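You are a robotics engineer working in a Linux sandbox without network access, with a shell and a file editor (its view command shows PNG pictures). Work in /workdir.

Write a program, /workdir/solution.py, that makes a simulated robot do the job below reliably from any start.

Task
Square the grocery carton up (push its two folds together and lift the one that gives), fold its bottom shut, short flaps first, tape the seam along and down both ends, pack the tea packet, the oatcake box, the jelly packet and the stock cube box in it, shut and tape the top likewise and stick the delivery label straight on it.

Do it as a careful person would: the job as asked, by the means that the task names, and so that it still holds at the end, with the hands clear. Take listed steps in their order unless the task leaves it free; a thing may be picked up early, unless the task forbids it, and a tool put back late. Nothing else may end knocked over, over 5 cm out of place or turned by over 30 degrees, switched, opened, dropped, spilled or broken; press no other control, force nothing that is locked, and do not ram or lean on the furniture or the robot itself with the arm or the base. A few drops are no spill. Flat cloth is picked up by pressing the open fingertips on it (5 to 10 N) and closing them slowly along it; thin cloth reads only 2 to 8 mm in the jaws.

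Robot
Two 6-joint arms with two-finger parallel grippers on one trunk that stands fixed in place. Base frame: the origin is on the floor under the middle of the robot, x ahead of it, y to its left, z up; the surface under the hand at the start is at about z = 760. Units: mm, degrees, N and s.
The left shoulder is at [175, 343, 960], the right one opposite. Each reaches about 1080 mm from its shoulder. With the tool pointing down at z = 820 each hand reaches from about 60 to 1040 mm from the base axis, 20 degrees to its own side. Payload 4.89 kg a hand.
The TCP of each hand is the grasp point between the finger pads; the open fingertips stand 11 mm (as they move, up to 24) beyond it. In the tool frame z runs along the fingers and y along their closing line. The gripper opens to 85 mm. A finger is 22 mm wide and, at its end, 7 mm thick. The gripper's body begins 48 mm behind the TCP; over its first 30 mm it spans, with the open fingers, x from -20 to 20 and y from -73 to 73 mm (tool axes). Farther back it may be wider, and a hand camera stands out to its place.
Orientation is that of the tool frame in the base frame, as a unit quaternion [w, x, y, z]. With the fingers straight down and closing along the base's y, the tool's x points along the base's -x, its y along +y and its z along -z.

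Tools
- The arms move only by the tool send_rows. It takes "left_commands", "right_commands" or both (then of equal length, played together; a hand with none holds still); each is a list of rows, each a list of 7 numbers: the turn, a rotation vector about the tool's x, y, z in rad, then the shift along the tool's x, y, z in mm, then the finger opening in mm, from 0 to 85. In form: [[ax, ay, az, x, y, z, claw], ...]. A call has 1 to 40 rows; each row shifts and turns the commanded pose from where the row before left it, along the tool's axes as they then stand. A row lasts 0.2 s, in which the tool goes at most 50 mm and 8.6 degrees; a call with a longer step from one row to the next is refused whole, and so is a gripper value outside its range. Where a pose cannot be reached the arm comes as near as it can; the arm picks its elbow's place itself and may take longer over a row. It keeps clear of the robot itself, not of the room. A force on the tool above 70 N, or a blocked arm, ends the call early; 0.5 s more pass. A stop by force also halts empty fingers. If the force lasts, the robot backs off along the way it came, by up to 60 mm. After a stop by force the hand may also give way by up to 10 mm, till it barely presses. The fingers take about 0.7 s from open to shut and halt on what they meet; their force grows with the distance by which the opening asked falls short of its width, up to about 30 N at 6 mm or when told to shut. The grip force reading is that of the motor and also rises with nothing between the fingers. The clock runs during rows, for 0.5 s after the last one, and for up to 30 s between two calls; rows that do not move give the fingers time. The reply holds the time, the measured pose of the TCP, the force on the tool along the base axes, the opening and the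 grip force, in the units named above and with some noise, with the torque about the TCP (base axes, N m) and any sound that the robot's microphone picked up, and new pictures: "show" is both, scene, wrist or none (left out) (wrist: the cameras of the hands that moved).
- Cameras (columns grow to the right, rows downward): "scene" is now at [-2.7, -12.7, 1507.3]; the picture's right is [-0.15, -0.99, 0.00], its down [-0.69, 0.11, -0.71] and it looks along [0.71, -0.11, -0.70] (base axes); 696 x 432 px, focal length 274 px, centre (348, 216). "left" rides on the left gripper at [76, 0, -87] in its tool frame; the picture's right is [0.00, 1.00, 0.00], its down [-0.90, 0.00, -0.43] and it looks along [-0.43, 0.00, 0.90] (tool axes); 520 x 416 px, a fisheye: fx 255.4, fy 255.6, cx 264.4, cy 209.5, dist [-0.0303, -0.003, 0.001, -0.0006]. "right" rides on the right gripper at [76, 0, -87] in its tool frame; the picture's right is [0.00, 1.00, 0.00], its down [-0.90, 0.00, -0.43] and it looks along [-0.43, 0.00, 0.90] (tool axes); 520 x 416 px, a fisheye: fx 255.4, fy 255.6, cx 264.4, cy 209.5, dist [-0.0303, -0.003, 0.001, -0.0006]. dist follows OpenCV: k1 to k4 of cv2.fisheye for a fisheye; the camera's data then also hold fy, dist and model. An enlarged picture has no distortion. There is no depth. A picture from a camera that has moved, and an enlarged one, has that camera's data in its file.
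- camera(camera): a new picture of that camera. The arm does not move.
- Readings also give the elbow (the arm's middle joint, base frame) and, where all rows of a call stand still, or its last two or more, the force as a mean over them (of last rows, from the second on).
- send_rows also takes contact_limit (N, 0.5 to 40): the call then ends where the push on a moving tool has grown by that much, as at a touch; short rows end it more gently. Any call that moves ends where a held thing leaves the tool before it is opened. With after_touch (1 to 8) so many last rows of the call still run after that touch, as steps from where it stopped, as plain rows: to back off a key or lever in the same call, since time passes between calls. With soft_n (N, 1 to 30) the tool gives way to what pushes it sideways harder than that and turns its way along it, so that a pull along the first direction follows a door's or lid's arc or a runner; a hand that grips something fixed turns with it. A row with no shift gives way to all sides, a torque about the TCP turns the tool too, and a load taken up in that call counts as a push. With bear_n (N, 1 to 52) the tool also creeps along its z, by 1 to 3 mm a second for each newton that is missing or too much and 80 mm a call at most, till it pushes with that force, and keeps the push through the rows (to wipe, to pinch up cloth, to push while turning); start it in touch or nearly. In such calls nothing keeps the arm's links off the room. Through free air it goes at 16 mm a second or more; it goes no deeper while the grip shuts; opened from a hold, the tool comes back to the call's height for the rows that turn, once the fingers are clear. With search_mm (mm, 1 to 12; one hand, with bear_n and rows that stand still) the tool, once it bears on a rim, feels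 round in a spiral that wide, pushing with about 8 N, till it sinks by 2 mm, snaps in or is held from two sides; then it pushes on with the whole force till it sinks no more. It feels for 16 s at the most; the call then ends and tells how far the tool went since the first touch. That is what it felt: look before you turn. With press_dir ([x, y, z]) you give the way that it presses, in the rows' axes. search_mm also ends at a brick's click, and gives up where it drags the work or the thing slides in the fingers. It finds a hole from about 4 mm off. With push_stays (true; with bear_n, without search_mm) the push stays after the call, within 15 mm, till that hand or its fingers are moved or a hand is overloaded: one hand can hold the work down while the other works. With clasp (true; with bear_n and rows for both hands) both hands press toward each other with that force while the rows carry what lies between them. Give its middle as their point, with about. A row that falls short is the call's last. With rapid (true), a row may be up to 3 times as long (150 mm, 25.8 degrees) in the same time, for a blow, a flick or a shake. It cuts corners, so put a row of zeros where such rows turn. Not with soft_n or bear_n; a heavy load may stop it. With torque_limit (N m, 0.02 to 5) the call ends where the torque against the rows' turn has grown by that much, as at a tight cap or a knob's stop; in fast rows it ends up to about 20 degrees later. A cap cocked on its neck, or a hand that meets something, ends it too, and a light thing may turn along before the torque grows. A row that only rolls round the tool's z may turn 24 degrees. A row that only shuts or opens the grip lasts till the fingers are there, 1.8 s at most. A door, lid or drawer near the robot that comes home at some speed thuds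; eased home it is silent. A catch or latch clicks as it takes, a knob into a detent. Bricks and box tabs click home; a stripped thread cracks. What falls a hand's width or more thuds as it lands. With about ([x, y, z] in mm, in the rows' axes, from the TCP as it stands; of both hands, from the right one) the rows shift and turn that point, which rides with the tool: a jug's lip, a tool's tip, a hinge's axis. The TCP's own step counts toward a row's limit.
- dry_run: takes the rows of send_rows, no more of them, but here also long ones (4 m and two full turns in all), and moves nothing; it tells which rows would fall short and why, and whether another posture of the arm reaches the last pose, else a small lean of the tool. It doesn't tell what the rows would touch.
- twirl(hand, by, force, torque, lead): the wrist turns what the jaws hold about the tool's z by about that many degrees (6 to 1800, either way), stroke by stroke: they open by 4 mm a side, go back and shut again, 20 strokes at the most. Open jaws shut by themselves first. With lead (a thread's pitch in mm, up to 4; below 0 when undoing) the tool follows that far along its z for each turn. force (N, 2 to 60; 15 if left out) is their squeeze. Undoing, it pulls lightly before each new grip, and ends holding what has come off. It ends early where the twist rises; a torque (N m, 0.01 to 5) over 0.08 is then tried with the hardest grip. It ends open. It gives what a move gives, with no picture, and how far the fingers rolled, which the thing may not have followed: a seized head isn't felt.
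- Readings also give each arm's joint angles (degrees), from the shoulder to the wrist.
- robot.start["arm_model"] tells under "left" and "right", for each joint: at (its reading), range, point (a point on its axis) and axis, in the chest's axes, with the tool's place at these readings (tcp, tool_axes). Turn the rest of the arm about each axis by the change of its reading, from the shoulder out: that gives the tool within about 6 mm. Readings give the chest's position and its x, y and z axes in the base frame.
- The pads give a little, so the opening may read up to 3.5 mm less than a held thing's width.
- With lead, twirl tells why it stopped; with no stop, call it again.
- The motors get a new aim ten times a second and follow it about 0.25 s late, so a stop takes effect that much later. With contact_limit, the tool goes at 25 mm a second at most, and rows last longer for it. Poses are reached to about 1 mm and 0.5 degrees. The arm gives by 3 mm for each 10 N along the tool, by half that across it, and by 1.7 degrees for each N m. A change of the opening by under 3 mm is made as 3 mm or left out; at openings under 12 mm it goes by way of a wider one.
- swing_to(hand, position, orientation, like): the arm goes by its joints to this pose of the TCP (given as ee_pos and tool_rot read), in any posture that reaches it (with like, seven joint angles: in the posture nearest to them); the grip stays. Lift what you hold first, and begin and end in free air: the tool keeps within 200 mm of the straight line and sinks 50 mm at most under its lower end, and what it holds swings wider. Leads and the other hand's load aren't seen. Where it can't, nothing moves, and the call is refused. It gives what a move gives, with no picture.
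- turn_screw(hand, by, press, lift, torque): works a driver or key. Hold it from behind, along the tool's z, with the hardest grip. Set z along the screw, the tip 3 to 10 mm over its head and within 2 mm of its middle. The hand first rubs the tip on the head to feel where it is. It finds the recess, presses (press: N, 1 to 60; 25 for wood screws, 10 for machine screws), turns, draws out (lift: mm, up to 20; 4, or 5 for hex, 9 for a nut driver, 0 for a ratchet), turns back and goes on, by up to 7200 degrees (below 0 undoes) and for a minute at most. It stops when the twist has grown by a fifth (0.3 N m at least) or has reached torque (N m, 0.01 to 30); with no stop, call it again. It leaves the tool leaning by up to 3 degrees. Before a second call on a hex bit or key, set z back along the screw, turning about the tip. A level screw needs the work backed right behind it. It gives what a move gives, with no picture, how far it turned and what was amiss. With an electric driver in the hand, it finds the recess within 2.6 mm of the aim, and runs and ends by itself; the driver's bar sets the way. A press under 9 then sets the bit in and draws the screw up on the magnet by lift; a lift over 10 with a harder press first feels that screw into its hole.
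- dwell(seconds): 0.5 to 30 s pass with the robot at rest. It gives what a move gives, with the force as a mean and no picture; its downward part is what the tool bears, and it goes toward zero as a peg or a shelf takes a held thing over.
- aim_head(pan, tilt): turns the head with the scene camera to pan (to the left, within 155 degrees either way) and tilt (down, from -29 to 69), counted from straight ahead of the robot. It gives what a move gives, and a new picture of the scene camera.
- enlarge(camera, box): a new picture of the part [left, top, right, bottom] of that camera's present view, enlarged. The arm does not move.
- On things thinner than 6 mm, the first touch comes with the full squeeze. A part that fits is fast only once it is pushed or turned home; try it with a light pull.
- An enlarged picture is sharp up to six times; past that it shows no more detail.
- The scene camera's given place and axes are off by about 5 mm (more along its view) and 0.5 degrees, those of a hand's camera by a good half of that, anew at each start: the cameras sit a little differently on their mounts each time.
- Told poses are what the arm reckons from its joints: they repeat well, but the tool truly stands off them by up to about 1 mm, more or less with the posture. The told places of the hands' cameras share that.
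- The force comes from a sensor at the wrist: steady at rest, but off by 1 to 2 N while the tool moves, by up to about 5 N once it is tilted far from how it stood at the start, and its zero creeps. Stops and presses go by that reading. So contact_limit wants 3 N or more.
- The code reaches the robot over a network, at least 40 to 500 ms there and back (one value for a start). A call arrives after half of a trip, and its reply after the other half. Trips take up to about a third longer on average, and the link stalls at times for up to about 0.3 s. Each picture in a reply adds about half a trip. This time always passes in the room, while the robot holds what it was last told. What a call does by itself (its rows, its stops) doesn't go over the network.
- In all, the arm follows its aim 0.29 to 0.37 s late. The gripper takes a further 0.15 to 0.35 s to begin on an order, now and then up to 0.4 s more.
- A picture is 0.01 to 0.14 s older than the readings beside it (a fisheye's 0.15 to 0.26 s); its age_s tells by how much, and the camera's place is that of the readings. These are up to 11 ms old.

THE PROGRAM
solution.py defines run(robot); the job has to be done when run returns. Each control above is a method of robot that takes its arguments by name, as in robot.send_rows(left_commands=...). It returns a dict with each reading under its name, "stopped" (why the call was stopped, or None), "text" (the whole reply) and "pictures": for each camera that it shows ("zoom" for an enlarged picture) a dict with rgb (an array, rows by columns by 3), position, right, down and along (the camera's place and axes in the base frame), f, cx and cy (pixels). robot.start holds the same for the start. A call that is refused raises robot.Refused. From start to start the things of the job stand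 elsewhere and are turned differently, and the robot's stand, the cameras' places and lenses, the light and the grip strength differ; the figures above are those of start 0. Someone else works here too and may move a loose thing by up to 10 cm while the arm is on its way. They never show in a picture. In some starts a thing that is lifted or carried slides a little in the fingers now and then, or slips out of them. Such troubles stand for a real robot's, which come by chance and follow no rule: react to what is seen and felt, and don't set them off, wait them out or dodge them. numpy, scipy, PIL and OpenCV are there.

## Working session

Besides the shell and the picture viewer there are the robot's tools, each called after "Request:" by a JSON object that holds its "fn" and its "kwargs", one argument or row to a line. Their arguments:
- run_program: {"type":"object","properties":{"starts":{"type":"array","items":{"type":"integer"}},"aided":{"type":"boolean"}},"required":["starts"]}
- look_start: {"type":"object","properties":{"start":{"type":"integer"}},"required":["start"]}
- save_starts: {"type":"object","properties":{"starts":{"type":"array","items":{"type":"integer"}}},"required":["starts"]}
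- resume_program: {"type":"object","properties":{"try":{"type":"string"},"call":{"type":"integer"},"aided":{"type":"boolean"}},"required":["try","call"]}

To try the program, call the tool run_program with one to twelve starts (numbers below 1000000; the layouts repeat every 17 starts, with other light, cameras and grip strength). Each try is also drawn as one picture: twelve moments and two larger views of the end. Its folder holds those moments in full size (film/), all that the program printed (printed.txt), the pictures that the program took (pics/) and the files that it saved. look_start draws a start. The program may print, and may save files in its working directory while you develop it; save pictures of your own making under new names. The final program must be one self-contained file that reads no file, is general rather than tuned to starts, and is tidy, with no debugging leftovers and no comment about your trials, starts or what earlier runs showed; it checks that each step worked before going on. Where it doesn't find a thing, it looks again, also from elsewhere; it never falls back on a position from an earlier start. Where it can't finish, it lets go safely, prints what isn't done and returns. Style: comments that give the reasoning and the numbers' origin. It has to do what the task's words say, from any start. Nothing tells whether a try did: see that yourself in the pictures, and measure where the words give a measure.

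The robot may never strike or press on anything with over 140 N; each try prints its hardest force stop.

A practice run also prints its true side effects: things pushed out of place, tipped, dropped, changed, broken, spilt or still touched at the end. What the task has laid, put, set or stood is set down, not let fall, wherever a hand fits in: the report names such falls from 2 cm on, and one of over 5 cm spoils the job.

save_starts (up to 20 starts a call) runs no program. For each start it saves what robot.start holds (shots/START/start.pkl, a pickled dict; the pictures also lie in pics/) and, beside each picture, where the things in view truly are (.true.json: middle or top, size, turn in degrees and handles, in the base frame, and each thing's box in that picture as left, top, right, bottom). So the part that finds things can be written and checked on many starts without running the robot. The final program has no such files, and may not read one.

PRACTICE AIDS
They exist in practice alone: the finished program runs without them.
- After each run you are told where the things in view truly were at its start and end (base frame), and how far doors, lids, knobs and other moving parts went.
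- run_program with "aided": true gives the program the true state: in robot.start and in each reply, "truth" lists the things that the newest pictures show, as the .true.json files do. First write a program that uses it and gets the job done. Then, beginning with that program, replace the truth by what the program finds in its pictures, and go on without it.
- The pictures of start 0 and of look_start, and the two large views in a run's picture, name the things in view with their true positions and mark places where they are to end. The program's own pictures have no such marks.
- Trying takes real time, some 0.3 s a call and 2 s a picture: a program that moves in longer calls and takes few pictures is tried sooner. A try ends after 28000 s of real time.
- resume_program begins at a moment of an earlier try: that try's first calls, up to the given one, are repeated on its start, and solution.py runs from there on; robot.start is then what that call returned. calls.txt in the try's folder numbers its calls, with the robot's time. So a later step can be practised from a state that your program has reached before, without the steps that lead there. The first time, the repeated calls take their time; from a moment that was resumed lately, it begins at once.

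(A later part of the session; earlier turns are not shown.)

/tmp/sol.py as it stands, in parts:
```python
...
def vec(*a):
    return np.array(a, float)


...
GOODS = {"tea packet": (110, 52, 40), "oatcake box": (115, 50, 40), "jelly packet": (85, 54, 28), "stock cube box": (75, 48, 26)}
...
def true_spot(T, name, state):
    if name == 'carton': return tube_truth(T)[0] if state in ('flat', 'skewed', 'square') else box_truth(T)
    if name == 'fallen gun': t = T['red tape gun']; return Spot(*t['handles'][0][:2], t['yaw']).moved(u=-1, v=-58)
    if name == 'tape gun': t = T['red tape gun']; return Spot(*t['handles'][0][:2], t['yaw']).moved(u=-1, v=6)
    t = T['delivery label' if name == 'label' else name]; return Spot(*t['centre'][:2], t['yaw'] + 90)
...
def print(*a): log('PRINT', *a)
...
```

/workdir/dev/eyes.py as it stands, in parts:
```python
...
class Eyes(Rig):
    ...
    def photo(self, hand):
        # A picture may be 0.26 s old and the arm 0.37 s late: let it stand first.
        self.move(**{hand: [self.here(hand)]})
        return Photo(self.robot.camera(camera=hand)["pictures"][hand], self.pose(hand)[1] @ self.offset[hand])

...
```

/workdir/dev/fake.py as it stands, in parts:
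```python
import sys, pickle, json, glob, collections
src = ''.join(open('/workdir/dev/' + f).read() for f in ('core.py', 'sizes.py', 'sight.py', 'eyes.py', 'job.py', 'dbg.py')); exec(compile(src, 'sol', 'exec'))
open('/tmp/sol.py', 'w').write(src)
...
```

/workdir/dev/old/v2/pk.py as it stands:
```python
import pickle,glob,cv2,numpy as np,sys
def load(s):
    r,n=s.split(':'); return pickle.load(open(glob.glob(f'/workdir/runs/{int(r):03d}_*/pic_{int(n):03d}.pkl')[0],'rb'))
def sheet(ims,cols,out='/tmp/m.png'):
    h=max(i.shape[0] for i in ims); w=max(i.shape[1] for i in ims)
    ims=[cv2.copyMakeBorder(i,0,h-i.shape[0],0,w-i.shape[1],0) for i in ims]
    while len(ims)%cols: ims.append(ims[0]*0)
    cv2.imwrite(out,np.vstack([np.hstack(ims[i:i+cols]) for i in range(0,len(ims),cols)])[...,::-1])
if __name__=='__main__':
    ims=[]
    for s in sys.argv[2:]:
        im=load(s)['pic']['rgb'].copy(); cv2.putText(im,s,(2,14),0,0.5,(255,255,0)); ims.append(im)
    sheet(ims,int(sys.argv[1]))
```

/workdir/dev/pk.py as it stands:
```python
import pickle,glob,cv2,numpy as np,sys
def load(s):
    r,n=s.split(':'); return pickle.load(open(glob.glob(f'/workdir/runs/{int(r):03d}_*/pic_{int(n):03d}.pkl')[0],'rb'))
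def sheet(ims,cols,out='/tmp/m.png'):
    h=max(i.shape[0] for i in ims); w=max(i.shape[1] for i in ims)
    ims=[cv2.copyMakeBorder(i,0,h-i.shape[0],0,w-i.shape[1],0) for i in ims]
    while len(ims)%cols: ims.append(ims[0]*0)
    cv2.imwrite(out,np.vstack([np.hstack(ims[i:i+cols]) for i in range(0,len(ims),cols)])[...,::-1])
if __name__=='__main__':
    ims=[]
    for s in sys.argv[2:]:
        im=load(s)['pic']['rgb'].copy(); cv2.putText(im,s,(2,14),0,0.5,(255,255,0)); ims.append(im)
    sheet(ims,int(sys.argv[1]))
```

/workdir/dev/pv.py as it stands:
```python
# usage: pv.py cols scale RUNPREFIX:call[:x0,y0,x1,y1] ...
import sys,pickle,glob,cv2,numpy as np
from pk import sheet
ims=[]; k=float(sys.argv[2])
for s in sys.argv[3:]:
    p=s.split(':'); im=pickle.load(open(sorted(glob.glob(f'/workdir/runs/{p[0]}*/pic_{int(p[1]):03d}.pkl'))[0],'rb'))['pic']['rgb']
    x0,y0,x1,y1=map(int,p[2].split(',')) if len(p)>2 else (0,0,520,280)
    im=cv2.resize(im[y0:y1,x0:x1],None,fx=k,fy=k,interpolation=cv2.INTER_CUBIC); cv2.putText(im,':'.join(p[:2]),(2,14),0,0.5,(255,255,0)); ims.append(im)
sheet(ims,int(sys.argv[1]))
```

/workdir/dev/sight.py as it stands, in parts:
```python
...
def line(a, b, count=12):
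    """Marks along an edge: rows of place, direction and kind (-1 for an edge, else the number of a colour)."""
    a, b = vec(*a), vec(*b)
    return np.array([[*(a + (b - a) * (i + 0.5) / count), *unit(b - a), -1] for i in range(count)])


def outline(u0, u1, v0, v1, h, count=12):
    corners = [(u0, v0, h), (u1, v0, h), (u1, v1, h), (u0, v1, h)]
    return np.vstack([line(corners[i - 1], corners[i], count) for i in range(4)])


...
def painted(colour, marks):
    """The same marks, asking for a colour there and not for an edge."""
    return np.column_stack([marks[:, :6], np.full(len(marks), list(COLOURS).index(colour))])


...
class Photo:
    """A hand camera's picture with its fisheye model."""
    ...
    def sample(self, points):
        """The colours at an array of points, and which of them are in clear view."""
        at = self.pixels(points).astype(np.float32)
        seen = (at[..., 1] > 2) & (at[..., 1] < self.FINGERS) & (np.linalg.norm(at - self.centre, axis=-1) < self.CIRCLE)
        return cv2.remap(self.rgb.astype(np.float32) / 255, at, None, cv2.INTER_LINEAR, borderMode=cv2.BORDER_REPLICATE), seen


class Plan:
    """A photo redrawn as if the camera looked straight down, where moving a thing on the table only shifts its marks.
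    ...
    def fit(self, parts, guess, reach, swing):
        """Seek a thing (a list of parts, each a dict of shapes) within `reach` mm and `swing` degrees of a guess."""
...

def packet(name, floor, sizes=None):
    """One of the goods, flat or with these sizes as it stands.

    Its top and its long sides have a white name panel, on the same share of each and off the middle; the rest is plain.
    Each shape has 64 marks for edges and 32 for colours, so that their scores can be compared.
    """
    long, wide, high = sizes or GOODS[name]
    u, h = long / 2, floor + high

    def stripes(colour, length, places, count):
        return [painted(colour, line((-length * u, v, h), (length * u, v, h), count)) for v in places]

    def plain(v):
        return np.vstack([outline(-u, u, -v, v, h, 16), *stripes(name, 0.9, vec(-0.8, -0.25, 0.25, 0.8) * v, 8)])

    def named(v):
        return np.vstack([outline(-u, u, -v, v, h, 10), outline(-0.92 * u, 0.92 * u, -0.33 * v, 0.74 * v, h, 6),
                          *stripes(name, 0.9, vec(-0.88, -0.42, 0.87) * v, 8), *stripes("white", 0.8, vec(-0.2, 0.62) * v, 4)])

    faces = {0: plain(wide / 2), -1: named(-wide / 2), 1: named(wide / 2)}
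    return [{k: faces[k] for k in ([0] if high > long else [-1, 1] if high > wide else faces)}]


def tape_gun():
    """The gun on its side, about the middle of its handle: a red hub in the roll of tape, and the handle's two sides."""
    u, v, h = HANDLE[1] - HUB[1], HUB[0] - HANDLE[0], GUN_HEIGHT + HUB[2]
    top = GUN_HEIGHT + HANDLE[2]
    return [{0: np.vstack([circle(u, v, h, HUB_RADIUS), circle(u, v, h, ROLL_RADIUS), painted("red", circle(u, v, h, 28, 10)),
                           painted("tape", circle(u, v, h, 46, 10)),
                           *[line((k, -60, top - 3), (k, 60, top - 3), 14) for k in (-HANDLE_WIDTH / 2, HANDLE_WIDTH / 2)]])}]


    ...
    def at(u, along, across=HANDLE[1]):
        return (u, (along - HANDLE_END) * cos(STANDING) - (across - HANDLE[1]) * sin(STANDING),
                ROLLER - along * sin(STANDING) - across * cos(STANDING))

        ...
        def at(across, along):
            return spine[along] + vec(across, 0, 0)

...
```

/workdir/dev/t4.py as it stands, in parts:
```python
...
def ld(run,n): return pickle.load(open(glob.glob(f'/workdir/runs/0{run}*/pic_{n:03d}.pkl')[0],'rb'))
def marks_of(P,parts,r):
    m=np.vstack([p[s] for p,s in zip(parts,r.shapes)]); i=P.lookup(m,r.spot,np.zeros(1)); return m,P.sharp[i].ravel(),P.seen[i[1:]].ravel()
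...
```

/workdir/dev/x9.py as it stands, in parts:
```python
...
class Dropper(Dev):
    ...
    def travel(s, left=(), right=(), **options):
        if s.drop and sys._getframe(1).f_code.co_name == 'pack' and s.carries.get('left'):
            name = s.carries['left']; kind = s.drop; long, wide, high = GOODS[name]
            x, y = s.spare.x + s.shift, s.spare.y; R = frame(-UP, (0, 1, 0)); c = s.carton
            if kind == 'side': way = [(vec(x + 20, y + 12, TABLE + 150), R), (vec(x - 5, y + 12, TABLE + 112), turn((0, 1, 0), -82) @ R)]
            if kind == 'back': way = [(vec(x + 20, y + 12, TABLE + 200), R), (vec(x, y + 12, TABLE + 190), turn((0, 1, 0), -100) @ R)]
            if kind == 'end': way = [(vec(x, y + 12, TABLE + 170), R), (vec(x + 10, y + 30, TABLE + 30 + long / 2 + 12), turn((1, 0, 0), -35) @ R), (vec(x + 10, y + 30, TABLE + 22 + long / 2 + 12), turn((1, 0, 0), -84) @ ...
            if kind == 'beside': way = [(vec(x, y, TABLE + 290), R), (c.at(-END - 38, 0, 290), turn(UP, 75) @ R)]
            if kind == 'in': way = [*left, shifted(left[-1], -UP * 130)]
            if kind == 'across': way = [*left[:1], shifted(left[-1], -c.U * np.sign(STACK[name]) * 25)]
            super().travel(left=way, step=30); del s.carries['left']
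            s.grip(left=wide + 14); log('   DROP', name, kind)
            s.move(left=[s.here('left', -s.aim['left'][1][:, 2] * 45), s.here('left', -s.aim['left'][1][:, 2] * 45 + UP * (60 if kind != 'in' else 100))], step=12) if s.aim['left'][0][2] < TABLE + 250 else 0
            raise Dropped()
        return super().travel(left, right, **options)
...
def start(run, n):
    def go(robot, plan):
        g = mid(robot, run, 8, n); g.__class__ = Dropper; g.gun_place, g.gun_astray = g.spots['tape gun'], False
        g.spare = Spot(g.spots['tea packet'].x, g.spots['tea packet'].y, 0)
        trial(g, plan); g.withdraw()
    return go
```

```bash
cd /workdir; f=runs/082*/log.txt; grep -n "DROP" $f; awk '/DROP oatcake box end/{p=1} p{print; n++} n>32{exit}' $f | cut -c1-180; echo ......; awk '/DROP jelly packet back/{p=1} p{print; n++} n>75{exit}' $f | grep -v in_carton | cut -c1-200
```

```text
19:   DROP tea packet end
75:   DROP tea packet in
143:   DROP oatcake box side
192:   DROP oatcake box end
250:   DROP oatcake box beside
287:   DROP oatcake box in
358:   DROP jelly packet side
401:   DROP jelly packet back
   DROP oatcake box end
385 t1216 pack:1621<trial:1861 |l 674,322,916 F2.0,-2.8,-1.7 w64
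386 t1218 grip:290<withdraw:951 |l 674,322,916 F2.1,-2.8,-1.8 w76 |r 560,-400,1100 F0.3,-0.2,0.7 w85
387 t1220 withdraw:956<trial:1862 |l 674,377,922 F1.5,-3.2,-1.2 w76
388 t1226 rest:769<withdraw:957 |l 560,401,1100 F0.7,-0.2,0.4 w85
389 t1232 see_carton:823<is_packed:1541 |l 605,-35,1073 F0.5,0.0,0.6 w85
390 t1234 see_carton:823<is_packed:1541 |l 605,-35,1073 F0.3,0.3,0.7 w85
391 t0 see_carton:823<is_packed:1541 camera bbf=90 btf=1 bw=91 ftf=0 in [671.0, -33.0, 768.0] y-90.0 ltf=0 lw=89 rbf=90 rtf=-0 rw=89
    MOVED oatcake box 706.0,217.0,784.0,175.0,0.0 -> 670.0,273.0,821.0,-110.0,90.0
    fit top open (672.0, -35.3, 0.2 deg) [0.0] q 0.57 1.00 0.2s
   SEEN carton top open err 0.3,0.5 -0.0
    fit in_carton (751.2, -16.6, 90.0 deg) [0.0] q 0.17 0.82 0.1s
    fit in_carton (757.4, 27.2, 92.3 deg) [0.0] q 0.14 0.84 0.0s
    fit in_carton (743.6, -43.9, 67.2 deg) [1.0] q 0.15 0.00 0.0s
    fit in_carton (754.6, -15.3, 90.4 deg) [1.0] q 0.15 0.00 0.0s
    fit in_carton (749.5, -93.8, 0.2 deg) [0.0] q 0.19 0.99 0.0s
    fit in_carton (757.4, -72.5, 89.7 deg) [0.0] q 0.13 1.00 0.0s
392 t1240 see_fallen_good:1578<see_fallen_good:1851 |l 696,131,996 F0.5,0.1,0.5 w85
393 t1241 see_fallen_good:1578<see_fallen_good:1851 |l 696,131,996 F0.6,0.1,0.4 w85
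394 t0 see_fallen_good:1578<see_fallen_good:1851 camera bbf=90 btf=1 bw=91 fbf=90 ftf=0 lbf=90 ltf=0 lw=89 rtf=-0
    fit find (671.1, 304.3, 0.0 deg) [0.0] q 0.16 0.92 0.1s
    fit find (788.6, 261.2, 0.0 deg) [1.0] q 0.31 0.00 0.0s
    fit find (674.9, 265.9, 0.0 deg) [0.0] q 0.21 1.00 0.0s
395 t1246 see_fallen_good:1578<see_fallen_good:1851 |l 591,131,995 F0.6,0.0,0.5 w85
396 t1248 see_fallen_good:1578<see_fallen_good:1851 |l 591,131,995 F0.5,0.2,0.4 w85
397 t0 see_fallen_good:1578<see_fallen_good:1851 camera bbf=90 btf=1 bw=91 fbf=90 ftf=0 lbf=90 ltf=0 lw=89 rtf=-0
    fit find (674.5, 297.2, 92.0 deg) [0.0] q 0.15 0.66 0.1s
    fit find (703.4, 260.9, -96.1 deg) [1.0] q 0.19 0.57 0.2s
    fit find (670.3, 272.4, -90.1 deg) [0.0] q 0.75 0.98 0.1s
398 t1253 see_fallen_good:1578<see_fallen_good:1851 |l 671,205,995 F0.5,0.3,0.3 w85
399 t1254 see_fallen_good:1578<see_fallen_good:1851 |l 671,205,995 F0.3,0.4,0.2 w85
400 t0 see_fallen_good:1578<see_fallen_good:1851 camera bbf=90 btf=1 bw=91 ftf=0 lbf=90 ltf=0 lw=89 rtf=-0
    fit find (694.6, 272.8, -90.1 deg) [0.0] q 0.19 0.62 0.1s
......
   DROP jelly packet back
504 t1579 pack:1621<trial:1861 |l 662,260,951 e42.4,0.3,-51.3 F2.9,-2.5,-0.9 w68 left hand out of reach, approached as far as the arm can: row 1 (row 1: joint 4 at its end (1 is at the shoulder); shor
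PRINT Trouble: an arm could not reach where it had to go
505 t1581 grip:290<withdraw:951 |l 662,260,951 F3.3,-2.3,-0.7 w80 |r 560,-400,1100 F1.1,0.2,0.6 w85
506 t1583 withdraw:956<trial:1861 |l 659,259,951 e51.9,-0.8,8.6 F3.2,-2.3,-0.4 w80 left hand out of reach, approached as far as the arm can: row 1 (row 1: joint 4 at its end (1 is at the shoulder); sh
507 t1588 rest:769<withdraw:957 |l 560,400,1100 F0.4,-0.1,0.3 w85
508 t1594 see_carton:823<is_packed:1541 |l 606,-37,1071 e0.6,0.6,-2.4 F0.4,0.0,0.3 w85
509 t1596 see_carton:823<is_packed:1541 |l 606,-37,1071 e0.6,0.8,-2.3 F0.5,-0.2,0.5 w85
510 t0 see_carton:823<is_packed:1541 camera bbf=90 btf=1 bw=91 ftf=0 lbf=90 ltf=1 lw=89 rbf=90 rtf=0 rw=89
    MOVED jelly packet 590.0,215.0,784.0,0.0,165.0 -> 691.0,136.0,794.0,112.0,86.0
    fit top open (671.7, -39.3, 0.0 deg) [0.0] q 0.58 1.00 0.4s
   SEEN carton top open err 0.3,0.2 -0.2
511 t1602 see_fallen_good:1578<see_fallen_good:1851 |l 697,130,996 F0.4,0.3,0.5 w85
512 t1603 see_fallen_good:1578<see_fallen_good:1851 |l 697,130,996 F0.6,0.1,0.5 w85
513 t0 see_fallen_good:1578<see_fallen_good:1851 camera bbf=90 btf=1 bw=91 fbf=90 ftf=0 lbf=90 ltf=1 lw=89 rtf=0
    fit find (699.2, 127.9, 22.2 deg) [0.0] q 0.26 0.50 0.0s
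    fit find (690.3, 131.9, 23.1 deg) [1.0] q 0.66 0.49 0.0s
    fit find (684.2, 156.2, 20.5 deg) [0.0] q 0.46 0.75 0.0s
514 t1608 see_fallen_good:1578<see_fallen_good:1851 |l 684,89,996 F0.2,0.3,0.8 w85
515 t1610 see_fallen_good:1578<see_fallen_good:1851 |l 684,90,996 F0.1,0.4,0.7 w85
516 t0 see_fallen_good:1578<see_fallen_good:1851 camera bbf=90 btf=1 bw=91 fbf=90 ftf=0 lbf=90 ltf=1 lw=89 rtf=0
    fit find (679.7, 128.9, 20.5 deg) [0.0] q 0.26 0.57 0.0s
    fit find (690.4, 132.3, 19.8 deg) [1.0] q 0.80 0.49 0.0s
    fit find (685.4, 145.4, 21.5 deg) [0.0] q 0.52 0.78 0.0s
517 t1615 see_fallen_good:1578<see_fallen_good:1851 |l 591,131,996 F0.4,0.2,0.5 w85
518 t1616 see_fallen_good:1578<see_fallen_good:1851 |l 591,131,996 F0.5,0.2,0.4 w85
519 t0 see_fallen_good:1578<see_fallen_good:1851 camera bbf=90 btf=1 bw=91 ftf=0 lbf=90 ltf=1 lw=89 rbf=90 rtf=0
    fit find (704.1, 124.9, 19.1 deg) [-1.0] q 0.46 0.50 0.1s
    fit find (690.5, 134.3, 18.9 deg) [1.0] q 0.57 0.86 0.1s
    fit find (671.3, 159.2, 24.4 deg) [0.0] q 0.48 0.84 0.0s
520 t1621 see_fallen_good:1578<see_fallen_good:1851 |l 690,67,996 F0.5,0.0,0.7 w85
521 t1623 see_fallen_good:1578<see_fallen_good:1851 |l 690,67,996 F0.5,0.2,0.7 w85
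522 t0 see_fallen_good:1578<see_fallen_good:1851 camera bbf=90 btf=1 bw=91 fbf=90 ftf=0 lbf=90 ltf=1 lw=89 rtf=0 rw=89
    fit find (680.6, 126.8, 22.0 deg) [0.0] q 0.24 0.57 0.1s
    fit find (690.5, 132.6, 21.7 deg) [1.0] q 0.83 0.32 0.1s
    fit find (686.2, 143.5, 20.8 deg) [0.0] q 0.54 0.78 0.0s
523 t1628 see_fallen_good:1578<see_fallen_good:1851 |l 802,130,995 F0.0,0.0,0.3 w85
524 t1629 see_fallen_good:1578<see_fallen_good:1851 |l 802,130,996 F-0.1,0.0,0.3 w85
525 t0 see_fallen_good:1578<see_fallen_good:1851 camera btf=1 bw=91 fbf=90 ftf=0 lbf=90 ltf=1 lw=89 rtf=0
    fit find (686.3, 134.2, 25.2 deg) [0.0] q 0.51 0.74 0.1s
    fit find (688.3, 132.4, 27.2 deg) [1.0] q 0.75 0.55 0.1s
    fit find (706.0, 129.4, 26.3 deg) [0.0] q 0.48 0.74 0.0s
526 t1635 see_fallen_good:1578<see_fallen_good:1851 |l 687,66,996 F0.5,0.2,0.5 w85
527 t1636 see_fallen_good:1578<see_fallen_good:1851 |l 687,66,996 F0.6,0.2,0.5 w85
528 t0 see_fallen_good:1578<see_fallen_good:1851 camera bbf=90 btf=1 bw=91 fbf=90 ftf=0 lbf=90 ltf=1 lw=89 rtf=0 rw=89
    fit find (681.2, 126.0, 21.9 deg) [0.0] q 0.22 0.56 0.1s
    fit find (690.1, 132.4, 21.6 deg) [1.0] q 0.83 0.28 0.1s
    fit find (685.9, 143.1, 20.4 deg) [0.0] q 0.52 0.77 0.0s
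529 t1642 see_fallen_good:1578<see_fallen_good:1851 |l 697,292,996 F0.4,0.0,0.5 w85
530 t1643 see_fallen_good:1578<see_fallen_good:1851 |l 697,292,997 F0.5,0.1,0.6 w85
531 t0 see_fallen_good:1578<see_fallen_good:1851 camera btf=1 ftf=0 lbf=90 ltf=1 lw=89 rtf=0 rw=89
    fit find (578.2, 243.5, 0.0 deg) [1.0] q 0.20 0.00 0.1s
    fit find (628.9, 297.0, -2.1 deg) [-1.0] q 0.11 0.00 0.1s
    fit find (608.2, 258.9, 0.0 deg) [0.0] q 0.27 0.00 0.0s
532 t1649 see_fallen_good:1578<see_fallen_good:1851 |l 695,-30,995 F0.5,0.5,0.5 w85
533 t1650 see_fallen_good:1578<see_fallen_good:1851 |l 695,-30,995 F0.3,0.4,0.6 w85
534 t0 see_fallen_good:1578<see_fallen_good:1851 camera bbf=90 btf=1 bw=91 fbf=90 ftf=0 lbf=90 ltf=1 lw=89 rtf=0 rw=89
    fit find (665.7, 30.5, 0.0 deg) [1.0] q 0.46 0.00 0.1s
    fit find (690.0, 136.0, 20.2 deg) [1.0] q 0.25 0.28 0.1s
    fit find (686.7, 134.8, 18.4 deg) [0.0] q 0.57 0.68 0.0s
535 t1656 see_fallen_good:1578<see_fallen_good:1851 |l 686,68,996 F0.5,0.1,0.4 w85
536 t1657 see_fallen_good:1578<see_fallen_good:1851 |l 686,68,996 F0.7,0.2,0.1 w85
537 t0 see_fallen_good:1578<see_fallen_good:1851 camera bbf=90 btf=1 bw=91 fbf=90 ftf=0 lbf=90 ltf=1 lw=89 rtf=0 rw=89
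    fit find (681.4, 126.5, 22.3 deg) [0.0] q 0.25 0.63 0.1s
    fit find (690.2, 132.4, 21.2 deg) [1.0] q 0.82 0.37 0.1s
    fit find (685.8, 143.4, 20.4 deg) [0.0] q 0.56 0.78 0.0s
PRINT Trouble: the jelly packet is nowhere to be seen
538 t1660 grip:290<withdraw:951 |l 686,68,996 F0.6,0.2,0.3 w85 |r 560,-400,1100 F0.7,0.1,0.4 w85
539 t1662 withdraw:956<trial:1861 |l 686,62,1050 F0.6,0.5,0.1 w85
540 t1667 rest:769<withdraw:957 |l 560,400,1100 F0.7,-0.1,0.2 w85
```

```bash
cd /workdir/dev; python3 pv.py 2 1.5 082:522 082:400 082:516 082:519; grep -n "camera" ../runs/082*/log.txt | sed -n 3,8p | cut -c1-80
```

```text
26:287 t0 see_carton:823<is_packed:1541 camera bbf=90 btf=1 bw=91 ftf=0 in [671.
35:290 t0 see_fallen_good:1578<see_fallen_good:1851 camera bbf=90 btf=1 bw=91 fb
41:293 t0 see_fallen_good:1578<see_fallen_good:1851 camera bbf=90 btf=1 bw=91 fb
47:296 t0 see_fallen_good:1578<see_fallen_good:1851 camera bbf=90 btf=1 bw=91 ft
63:307 t0 see:817<see:1854 camera bbf=90 btf=1 bw=91 ftf=0 lbf=90 ltf=0 lw=89 rt
82:321 t0 see_carton:823<is_packed:1541 camera bbf=90 btf=1 bw=91 ftf=0 in [671.
```

View /tmp/m.png

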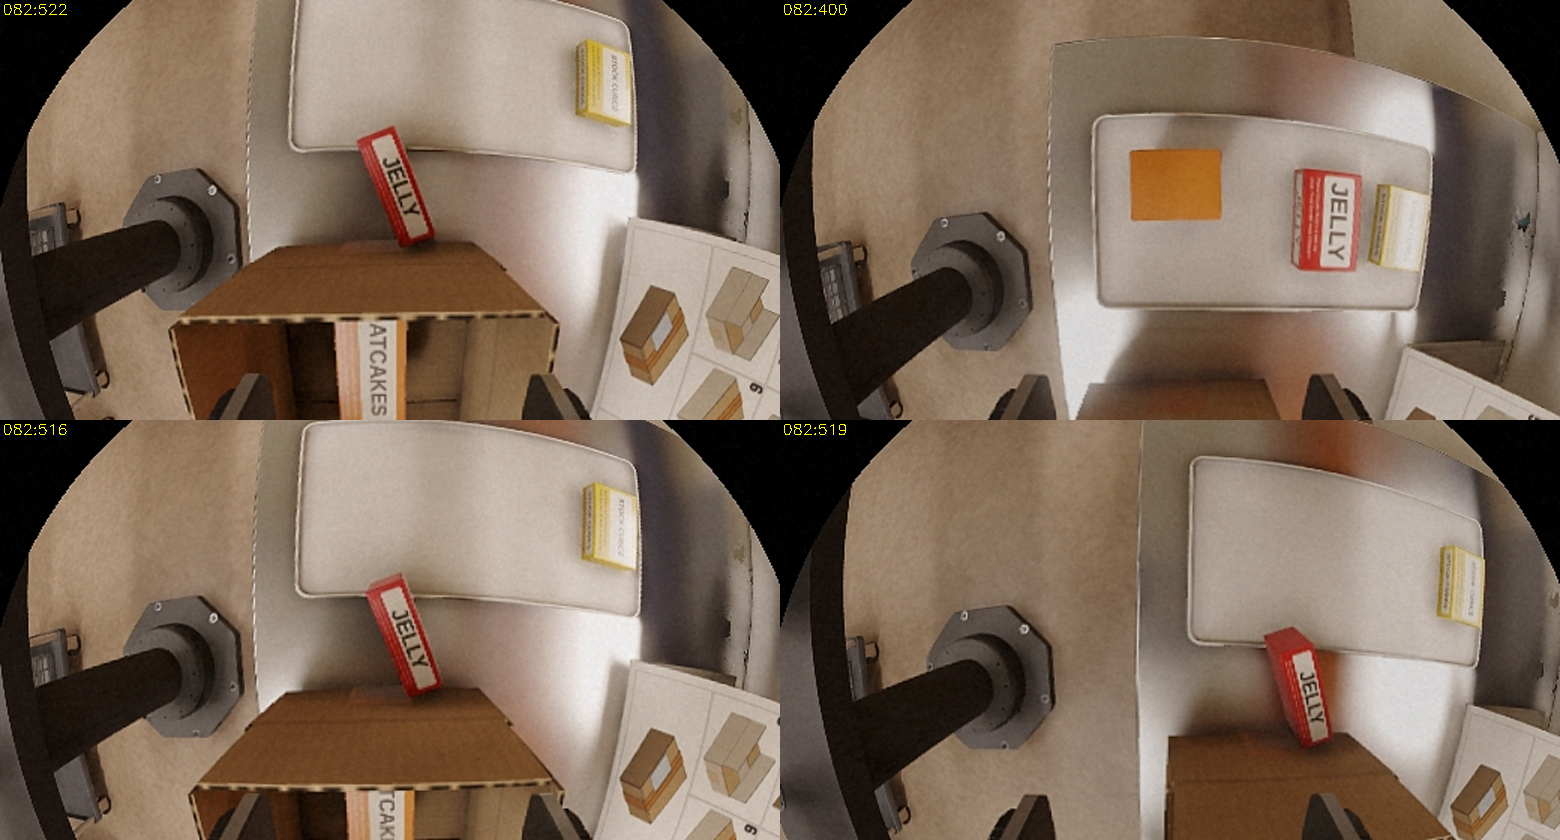

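```bash
cd /workdir/dev; python3 - <<'E'
import sys; sys.path.insert(0,'/workdir/dev')
from t4 import *
for n in (513,516,522,528):
    d=ld('82',n); P=Plan(Photo(d['pic'],0)); t=true_spot(d['truth'],'jelly packet','')
    l,w,h=GOODS['jelly packet']; parts=packet('jelly packet',4,(l,h,w))
    r=P.fit(parts,t,60,90); m,v,seen=marks_of(P,parts,r)
    rgb,_=P.photo.sample((r.spot.at(0,0,0)+m[None,88:,:3]@r.spot.axes.T)); 
    print(n,r.shapes,r.edges,v[64:88].reshape(3,8).mean(1),v[88:].round(1),(cv2.cvtColor(rgb,cv2.COLOR_RGB2HSV)[0,:,1:]*100).round().T)
E
```

```text
513 [-1] 0.5759166 [1. 1. 1.] [0.  0.  0.8 1.  0.6 0.8 0.9 1. ] [[35. 34. 26. 20. 32. 31. 37. 21.]
 [59. 60. 67. 77. 59. 67. 48. 77.]]
516 [-1] 0.7669603 [1. 1. 1.] [0.7 0.3 0.9 1.  0.  1.  0.7 1. ] [[32. 33. 26. 29. 46. 29. 38. 20.]
 [61. 66. 76. 76. 44. 65. 38. 73.]]
522 [-1] 0.8196448 [1. 1. 1.] [0.3 0.  0.2 1.  0.  0.  0.  1. ] [[36. 42. 51. 19. 42. 40. 39. 30.]
 [55. 38. 27. 73. 58. 61. 53. 73.]]
528 [-1] 0.8211259 [1. 1. 1.] [0.2 0.  0.  1.  0.  0.  0.  1. ] [[36. 40. 32. 22. 39. 41. 41. 27.]
 [56. 46. 50. 69. 57. 48. 38. 67.]]
```

```bash
cd /workdir/dev; python3 - <<'E'
s=open('sight.py').read()
a=s.index('def packet('); b=s.index('def tape_gun(')
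new='''def packet(name, floor, sizes=None):
    """One of the goods, flat or with these sizes as it stands.

    Its top and its long sides have a white name panel, on the same share of each and off the middle; the rest is plain.
    Each shape has 64 marks for edges and 24 for its colour, so that their scores can be compared.
    """
    long, wide, high = sizes or GOODS[name]
    u, h = long / 2, floor + high

    def stripes(places):
        return [painted(name, line((-0.9 * u, v, h), (0.9 * u, v, h), 24 // len(places))) for v in places]

    def plain(v):
        return np.vstack([outline(-u, u, -v, v, h, 16), *stripes(vec(-0.8, -0.25, 0.25, 0.8) * v)])

    def named(v):
        return np.vstack([outline(-u, u, -v, v, h, 10), outline(-0.92 * u, 0.92 * u, -0.33 * v, 0.74 * v, h, 6),
                          *stripes(vec(-0.88, -0.42, 0.87) * v)])

    faces = {0: plain(wide / 2), -1: named(-wide / 2), 1: named(wide / 2)}
    return [{k: faces[k] for k in ([0] if high > long else [-1, 1] if high > wide else faces)}]


'''
open('sight.py','w').write(s[:a]+new+s[b:])
s=open('x9.py').read().replace('-100) @ R','-90) @ R'); open('x9.py','w').write(s)
E
time python3 t24.py 048 082 | awk '{print}' | grep -vE "'in', .*True, [12]" 
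```

```text
('in', 'jelly packet', True, 0, 7, 1) 8 0.8 0.84
('in', 'jelly packet', True, 0, 35, 1) 8 0.75 0.8
('in', 'jelly packet', True, 0, 47, 1) 8 0.68 0.76
('in', 'oatcake box', False, 2, 7, 0) 3 0.34 0.37
('in', 'oatcake box', False, 2, 35, 0) 3 0.34 0.41
('in', 'oatcake box', False, 2, 47, 0) 1 0.37 0.37
('in', 'oatcake box', True, 0, 7, -1) 8 0.49 0.63
('in', 'oatcake box', True, 0, 7, 1) 2 0.58 0.59
('in', 'oatcake box', True, 0, 35, -1) 8 0.77 0.83
('in', 'oatcake box', True, 0, 35, 1) 2 0.81 0.81
('in', 'oatcake box', True, 0, 47, -1) 8 0.85 0.88
('in', 'oatcake box', True, 0, 47, 1) 2 0.87 0.87
('in', 'stock cube box', False, 0, 35, 0) 1 0.46 0.46
('in', 'stock cube box', False, 1, 7, -1) 2 0.52 0.55
('in', 'stock cube box', False, 1, 7, 1) 2 0.49 0.51
('in', 'stock cube box', False, 1, 35, -1) 2 0.45 0.48
('in', 'stock cube box', False, 1, 47, -1) 1 0.33 0.33
('in', 'stock cube box', False, 1, 47, 1) 1 0.55 0.55
('in', 'stock cube box', False, 2, 35, 0) 1 0.53 0.53
('in', 'stock cube box', False, 2, 47, 0) 1 0.54 0.54
('in', 'stock cube box', True, 0, 7, 1) 11 0.68 0.78
('in', 'stock cube box', True, 0, 35, 1) 11 0.78 0.87
('in', 'stock cube box', True, 0, 47, 1) 11 0.82 0.86
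('in', 'tea packet', True, 0, 7, -1) 8 0.86 0.88
('in', 'tea packet', True, 0, 7, 0) 2 0.86 0.87
('in', 'tea packet', True, 0, 35, -1) 8 0.62 0.72
('in', 'tea packet', True, 0, 35, 0) 2 0.57 0.6
('in', 'tea packet', True, 0, 47, -1) 8 0.51 0.61
('in', 'tea packet', True, 0, 47, 0) 2 0.45 0.53
('tray', 'jelly packet', False, 1, 1) 5 0.4 0.45
('tray', 'jelly packet', False, 2, 0) 1 0.41 0.41
('tray', 'jelly packet', True, 0, -1) 7 0.37 0.42
('tray', 'jelly packet', True, 1, -1) 4 0.35 0.41
('tray', 'jelly packet', True, 1, 1) 5 0.35 0.5
('tray', 'jelly packet', True, 2, 0) 11 0.34 0.46
('tray', 'oatcake box', False, 1, 1) 16 0.57 0.71
('tray', 'oatcake box', True, 2, 0) 16 0.34 0.51
('tray', 'stock cube box', False, 1, -1) 8 0.59 0.66
('tray', 'stock cube box', False, 1, 1) 4 0.5 0.62
('tray', 'stock cube box', False, 2, 0) 3 0.36 0.48
('tray', 'stock cube box', True, 0, -1) 4 0.41 0.46
('tray', 'stock cube box', True, 0, 1) 2 0.52 0.55
('tray', 'stock cube box', True, 1, -1) 7 0.35 0.64
('tray', 'stock cube box', True, 1, 1) 2 0.5 0.51
('tray', 'stock cube box', True, 2, 0) 11 0.33 0.6
('tray', 'tea packet', False, 1, 1) 8 0.55 0.72
('tray', 'tea packet', True, 2, 0) 8 0.39 0.5
real	1m58.253s
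user	3m42.788s
sys	0m8.339s
```

```bash
cd /workdir/dev; cat > /tmp/r.py <<'E'
def run(robot):
    start('049_start17', 268)(robot, {'tea packet': ['beside'], 'oatcake box': ['back'], 'jelly packet': ['back', 'beside', 'end', 'across'], 'stock cube box': ['end', 'side', 'back', 'beside', 'in']})
E
./mk.sh core.py sizes.py sight.py eyes.py job.py dbg.py x9.py /tmp/r.py
```

```text
(no output)
```

Request:
{"fn": "resume_program", "kwargs": {
  "try": "049_start17",
  "call": 268,
  "aided": true
}}

```text
start 17: the program ran to its end; ended at 1805 s after 330 calls; force stops 0; side effects: gb jelly was dropped, not set down; jelly packet was let fall 21 cm into its place; picture: runs/083_start17/film.png
truly, at the start (base frame, mm): grocery carton middle [750.0, 15.0, 762.0], turned -96.0 degrees; tea packet middle [640.0, 247.0, 784.0], turned -88.0 degrees; grocery carton inside top [706.0, 19.0, 848.0], turned -96.0 degrees; oatcake box middle [719.0, 247.0, 784.0], turned -92.0 degrees; jelly packet middle [798.0, 246.0, 778.0], turned -89.0 degrees; stock cube box middle [877.0, 245.0, 777.0], turned -93.0 degrees; delivery label middle [674.0, -557.0, 835.0], turned -94.0 degrees; red tape gun middle [758.0, -397.0, 789.0], turned -1.0 degrees; grocery tray middle [758.0, 246.0, 766.0], turned -90.0 degrees; grocery carton back bottom flap middle [640.0, -145.0, 772.0], turned to 0.0 degrees (shut 90.0, open 0.0); grocery carton back wall middle [734.0, -154.0, 772.0], turned to 178.0 degrees (shut 90.0, open 0.0); grocery carton back top flap middle [827.0, -163.0, 772.0], turned to 0.0 degrees (shut 90.0, open 0.0); label feeder middle [700.0, -559.0, 797.0], turned -94.0 degrees; grocery carton left bottom flap middle [664.0, 59.0, 769.0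], turned to 0.0 degrees (shut 90.0, open 0.0); grocery carton left wall middle [754.0, 50.0, 769.0], turned to 2.0 degrees (shut 90.0, open 0.0); grocery carton front bottom flap middle [657.0, 24.0, 762.0], turned to 0.0 degrees (shut 90.0, open 0.0)
truly, at the end (base frame, mm): grocery carton middle [755.0, -44.0, 812.0], turned -91.0 degrees; tea packet middle [670.0, 9.0, 787.0], turned -91.0 degrees; oatcake box middle [671.0, 10.0, 827.0], turned -91.0 degrees; jelly packet middle [659.0, -130.0, 811.0], turned 90.0 degrees; stock cube box middle [874.0, 248.0, 777.0], turned -94.0 degrees; delivery label middle [674.0, -557.0, 835.0], turned -94.0 degrees; grocery carton right top flap middle [666.0, -166.0, 902.0], turned to 0.0 degrees (shut 90.0, open 0.0); label feeder middle [700.0, -559.0, 797.0], turned -94.0 degrees; red tape gun middle [758.0, -399.0, 789.0], turned -1.0 degrees; grocery carton right wall middle [666.0, -166.0, 812.0], turned to 88.9 degrees (shut 90.0, open 0.0); grocery carton left top flap middle [670.0, 77.0, 902.0], turned to 1.2 degrees (shut 90.0, open 0.0); grocery carton back top flap middle [582.0, -44.0, 906.0], turned to 1.1 degrees (shut 90.0, open 0.0); grocery tray middle [755.0, 251.0, 766.0], turned -91.0 degrees; grocery carton left wall middle [670.0, 78.0, 812.0], turned to 88.9 degrees (shut 90.0, open 0.0); grocery carton right bottom flap middle [666.0, -123.0, 765.0], turned to 89.7 degrees (shut 90.0, open 0.0); grocery carton front top flap middle [755.0, -44.0, 906.0], turned to 0.2 degrees (shut 90.0, open 0.0)
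truly, parts that move: grocery carton back bottom flap turns from 90 (shut) to 0 (open) degrees: 0 at the start, 0 to 90.1 on the way, 90 at the end; grocery carton back wall turns from 90 (shut) to 0 (open) degrees: 178 at the start, 91.1 to 178 on the way, 91.1 at the end; grocery carton back top flap turns from 90 (shut) to 0 (open) degrees: 0 at the start, 0 to 1.2 on the way, 1.1 at the end; grocery carton left bottom flap turns from 90 (shut) to 0 (open) degrees: 0 at the start, 0 to 89.8 on the way, 89.7 at the end; grocery carton left wall turns from 90 (shut) to 0 (open) degrees: 2 at the start, 2 to 88.9 on the way, 88.9 at the end; grocery carton front bottom flap turns from 90 (shut) to 0 (open) degrees: 0 at the start, 0 to 90.1 on the way, 90 at the end; grocery carton right top flap turns from 90 (shut) to 0 (open) degrees: -0 at the start, -0 to -0 on the way, 0 at the end; grocery carton left top flap turns from 90 (shut) to 0 (open) degrees: 0 at the start, 0 to 1.4 on the way, 1.2 at the end
```

```bash
cd /workdir; grep -E "DROP|LIE|FALLEN|PRINT" runs/083*/log.txt | cut -c1-200
```

```text
   LIE (639.9, 249.8, 0.4 deg) true ([641.0, 249.0, 784.0], -89.0, 0)
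   DROP tea packet beside
   FALLEN ((622.0, 240.6, -0.5 deg), (110, 40, 52), 4.0) true ([622.0, 240.0, 790.0], 89.0, 90)
   LIE (633.0, 247.7, -1.7 deg) true ([633.0, 247.0, 784.0], 88.0, 0)
PRINT tea packet packed [672.0, 10.0, 787.0]
   LIE (719.5, 248.9, -3.0 deg) true ([719.0, 249.0, 784.0], -93.0, 0)
   DROP oatcake box back
   FALLEN ((688.9, 154.5, 2.7 deg), (115, 50, 40), 4.0) true ([689.0, 156.0, 791.0], 93.0, 11)
   LIE (639.6, 253.1, 0.0 deg) true ([640.0, 252.0, 784.0], 90.0, 0)
PRINT oatcake box packed [671.0, 11.0, 827.0]
   LIE (797.7, 247.7, 0.3 deg) true ([798.0, 248.0, 778.0], -90.0, 0)
   DROP jelly packet back
   FALLEN ((761.9, 150.8, -13.0 deg), (85, 54, 28), 4.0) true ([762.0, 153.0, 784.0], 77.0, 13)
   LIE (635.4, 249.9, 0.0 deg) true ([636.0, 249.0, 778.0], 90.0, 0)
   DROP jelly packet beside
   FALLEN ((691.7, 291.4, 52.4 deg), (85, 54, 28), 4.0) true ([692.0, 291.0, 782.0], 143.0, 5)
   LIE (691.7, 291.1, 52.4 deg) true ([692.0, 291.0, 782.0], 143.0, 5)
   DROP jelly packet end
   FALLEN ((671.4, 275.4, 93.3 deg), (54, 28, 85), 4.0) true ([671.0, 275.0, 806.0], -82.0, 90)
   LIE (639.2, 246.5, -0.8 deg) true ([639.0, 246.0, 778.0], -90.0, 180)
   DROP jelly packet across
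PRINT Trouble: the jelly packet is nowhere to be seen
PRINT Trouble: the jelly packet is nowhere to be seen
PRINT Trouble: the jelly packet is nowhere to be seen
PRINT Trouble: the jelly packet is nowhere to be seen
PRINT jelly packet GAVE UP [659.0, -130.0, 811.0]
```

```bash
cd /workdir; f=runs/083*/log.txt; awk '/DROP jelly packet across/{p=1} p{print; n++} n>22{exit}' $f | cut -c1-200; n=$(awk '/DROP jelly packet across/{p=1} p&&/camera/{print $1; exit}' $f); cd dev; python3 pv.py 1 2.5 083:$n
```

```text
   DROP jelly packet across
506 t1572 grip:290<withdraw:951 |l 669,-62,1037 F0.3,0.3,0.4 w80 |r 561,-400,1101 F1.2,0.2,0.1 w85
507 t1574 withdraw:956<trial:1862 |l 669,-62,1092 F0.5,0.0,-0.3 w80
508 t1579 rest:769<withdraw:957 |l 558,400,1099 e-2.2,0.1,-1.5 F0.6,-0.2,0.0 w85
509 t1585 see_carton:823<is_packed:1541 |l 605,-37,1074 F0.2,0.1,0.5 w85
510 t1586 see_carton:823<is_packed:1541 |l 605,-37,1074 F0.3,0.2,0.5 w85
511 t0 see_carton:823<is_packed:1541 camera bbf=90 btf=1 bw=91 ftf=0 lbf=90 ltf=1 lw=89 rbf=90 rtf=0 rw=89
    MOVED grocery carton 757.0,-35.0,812.0,-90.0,90.0 -> 755.0,-44.0,812.0,-91.0,90.0
    MOVED jelly packet 639.0,246.0,778.0,-90.0,180.0 -> 659.0,-130.0,811.0,90.0,59.0
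    fit top open (668.9, -45.1, -1.0 deg) [0.0] q 0.57 1.00 0.4s
   SEEN carton top open err 1.1,0.9 -0.1
    fit in_carton (687.1, -109.5, -91.2 deg) [0.0] q 0.37 0.38 0.1s
    fit in_carton (658.5, -135.5, -0.1 deg) [-1.0] q 0.41 0.88 0.0s
    fit in_carton (658.0, -86.8, -5.8 deg) [-1.0] q 0.36 0.43 0.0s
    fit in_carton (672.8, -130.5, -0.1 deg) [1.0] q 0.47 0.50 0.0s
    fit in_carton (666.5, -101.5, 1.9 deg) [0.0] q 0.51 0.52 0.0s
    fit in_carton (671.3, -114.1, -1.0 deg) [0.0] q 0.54 0.74 0.0s
512 t1592 see_fallen_good:1578<see_fallen_good:1851 |l 696,131,995 F0.3,0.1,0.8 w85
513 t1594 see_fallen_good:1578<see_fallen_good:1851 |l 696,131,995 F0.2,0.3,0.5 w85
514 t0 see_fallen_good:1578<see_fallen_good:1851 camera bbf=90 btf=1 bw=91 fbf=90 ftf=0 lbf=90 ltf=1 lw=89 rtf=0
    fit find (595.5, 130.2, 0.8 deg) [0.0] q 0.15 0.00 0.0s
    fit find (617.7, 137.4, -11.8 deg) [1.0] q 0.21 0.00 0.0s
    fit find (816.1, 236.7, 11.7 deg) [0.0] q 0.26 0.00 0.0s
```

View /tmp/m.png

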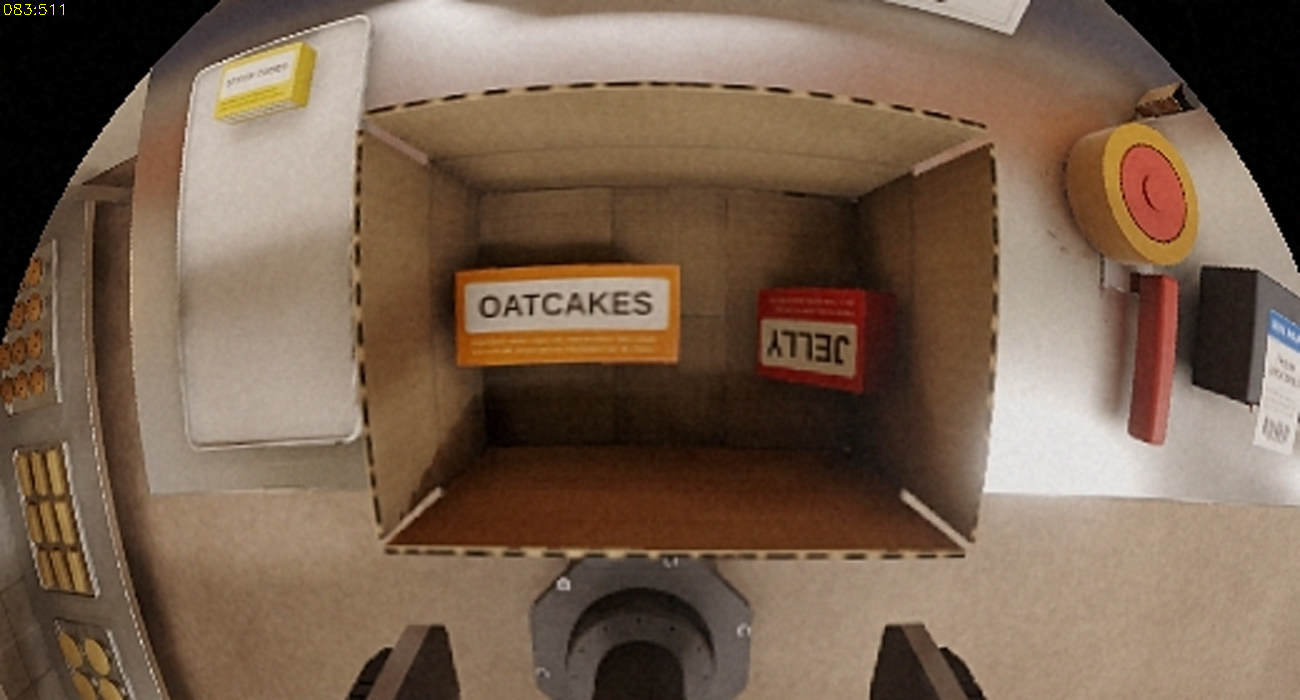

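```bash
cd /workdir; grep "==== STEP" runs/049_start1012/log.txt | sed -n 8,11p; grep "==== STEP 8" runs/049_start17/log.txt
```

```text
==== STEP 7 stand the carton upright from call 243 real 57561
==== STEP 8 pack the tea packet from call 259 real 57611
==== STEP 9 pack the oatcake box from call 278 real 57678
==== STEP 10 pack the jelly packet from call 296 real 57739
==== STEP 8 pack the tea packet from call 268 real 57727
```

```bash
cd /workdir/dev; cat > /tmp/r.py <<'E'
def run(robot):
    start('049_start1012', 259)(robot, {'tea packet': [], 'oatcake box': [], 'jelly packet': ['in'], 'stock cube box': ['end', 'side', 'back', 'beside', 'in']})
E
./mk.sh core.py sizes.py sight.py eyes.py job.py dbg.py x9.py /tmp/r.py
```

```text
(no output)
```

Request:
{"fn": "resume_program", "kwargs": {
  "try": "049_start1012",
  "call": 259,
  "aided": true
}}

```text
start 1012: the program ran to its end; ended at 1462 s after 261 calls; force stops 0; side effects: gb jelly was dropped, not set down; gb stock was dropped, not set down; jelly packet was let fall 9 cm into its place; stock cube box was let fall 7 cm into its place; picture: runs/084_start1012/film.png
truly, at the start (base frame, mm): tea packet middle [719.0, 247.0, 784.0], turned -91.0 degrees; grocery carton inside top [759.0, -14.0, 848.0], turned -97.0 degrees; oatcake box middle [798.0, 243.0, 784.0], turned -95.0 degrees; jelly packet middle [877.0, 239.0, 778.0], turned -92.0 degrees; stock cube box middle [955.0, 235.0, 777.0], turned -96.0 degrees; delivery label middle [811.0, -553.0, 835.0], turned -96.0 degrees; grocery carton right bottom flap middle [689.0, -211.0, 765.0], turned to -0.0 degrees (shut 90.0, open 0.0); grocery carton back bottom flap middle [689.0, -176.0, 772.0], turned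 to 0.0 degrees (shut 90.0, open 0.0); grocery carton back wall middle [782.0, -188.0, 772.0], turned to 178.0 degrees (shut 90.0, open 0.0); red tape gun middle [828.0, -397.0, 789.0], turned -1.0 degrees; grocery carton back top flap middle [876.0, -199.0, 772.0], turned to 0.0 degrees (shut 90.0, open 0.0); label feeder middle [837.0, -556.0, 797.0], turned -96.0 degrees; grocery carton front bottom flap middle [711.0, -7.0, 762.0], turned to 0.0 degrees (shut 90.0, open 0.0); grocery carton left bottom flap middle [719.0, 27.0, 769.0], turned to 0.0 degrees (shut 90.0, open 0.0); grocery tray middle [837.0, 241.0, 766.0], turned -93.0 degrees; grocery carton left wall middle [808.0, 16.0, 769.0], turned to 2.0 degrees (shut 90.0, open 0.0)
truly, at the end (base frame, mm): grocery carton middle [802.0, -35.0, 812.0], turned -91.0 degrees; oatcake box middle [718.0, 11.0, 827.0], turned 90.0 degrees; jelly packet middle [718.0, -97.0, 781.0], turned -90.0 degrees; stock cube box middle [718.0, -97.0, 808.0], turned 90.0 degrees; delivery label middle [811.0, -553.0, 835.0], turned -96.0 degrees; grocery carton right top flap middle [714.0, -157.0, 902.0], turned to 0.0 degrees (shut 90.0, open 0.0); grocery carton left top flap middle [717.0, 87.0, 902.0], turned to 0.0 degrees (shut 90.0, open 0.0); grocery carton right wall middle [714.0, -157.0, 812.0], turned to 88.9 degrees (shut 90.0, open 0.0); grocery carton back top flap middle [629.0, -35.0, 906.0], turned to 0.6 degrees (shut 90.0, open 0.0); red tape gun middle [827.0, -399.0, 789.0], turned -1.0 degrees; label feeder middle [837.0, -556.0, 797.0], turned -96.0 degrees
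truly, parts that move: grocery carton right bottom flap turns from 90 (shut) to 0 (open) degrees: -0 at the start, -0.4 to 97.1 on the way, 89.7 at the end; grocery carton back bottom flap turns from 90 (shut) to 0 (open) degrees: 0 at the start, -0.2 to 90.3 on the way, 90 at the end; grocery carton back wall turns from 90 (shut) to 0 (open) degrees: 178 at the start, 45 to 178 on the way, 91.1 at the end; grocery carton back top flap turns from 90 (shut) to 0 (open) degrees: 0 at the start, 0 to 1.7 on the way, 0.6 at the end; grocery carton front bottom flap turns from 90 (shut) to 0 (open) degrees: 0 at the start, 0 to 90.3 on the way, 90 at the end; grocery carton left bottom flap turns from 90 (shut) to 0 (open) degrees: 0 at the start, -0.5 to 95.8 on the way, 89.7 at the end; grocery carton left wall turns from 90 (shut) to 0 (open) degrees: 2 at the start, 2 to 135 on the way, 88.9 at the end; grocery carton left top flap turns from 90 (shut) to 0 (open) degrees: 0 at the start, 0 to 0 on the way, 0 at the end
```

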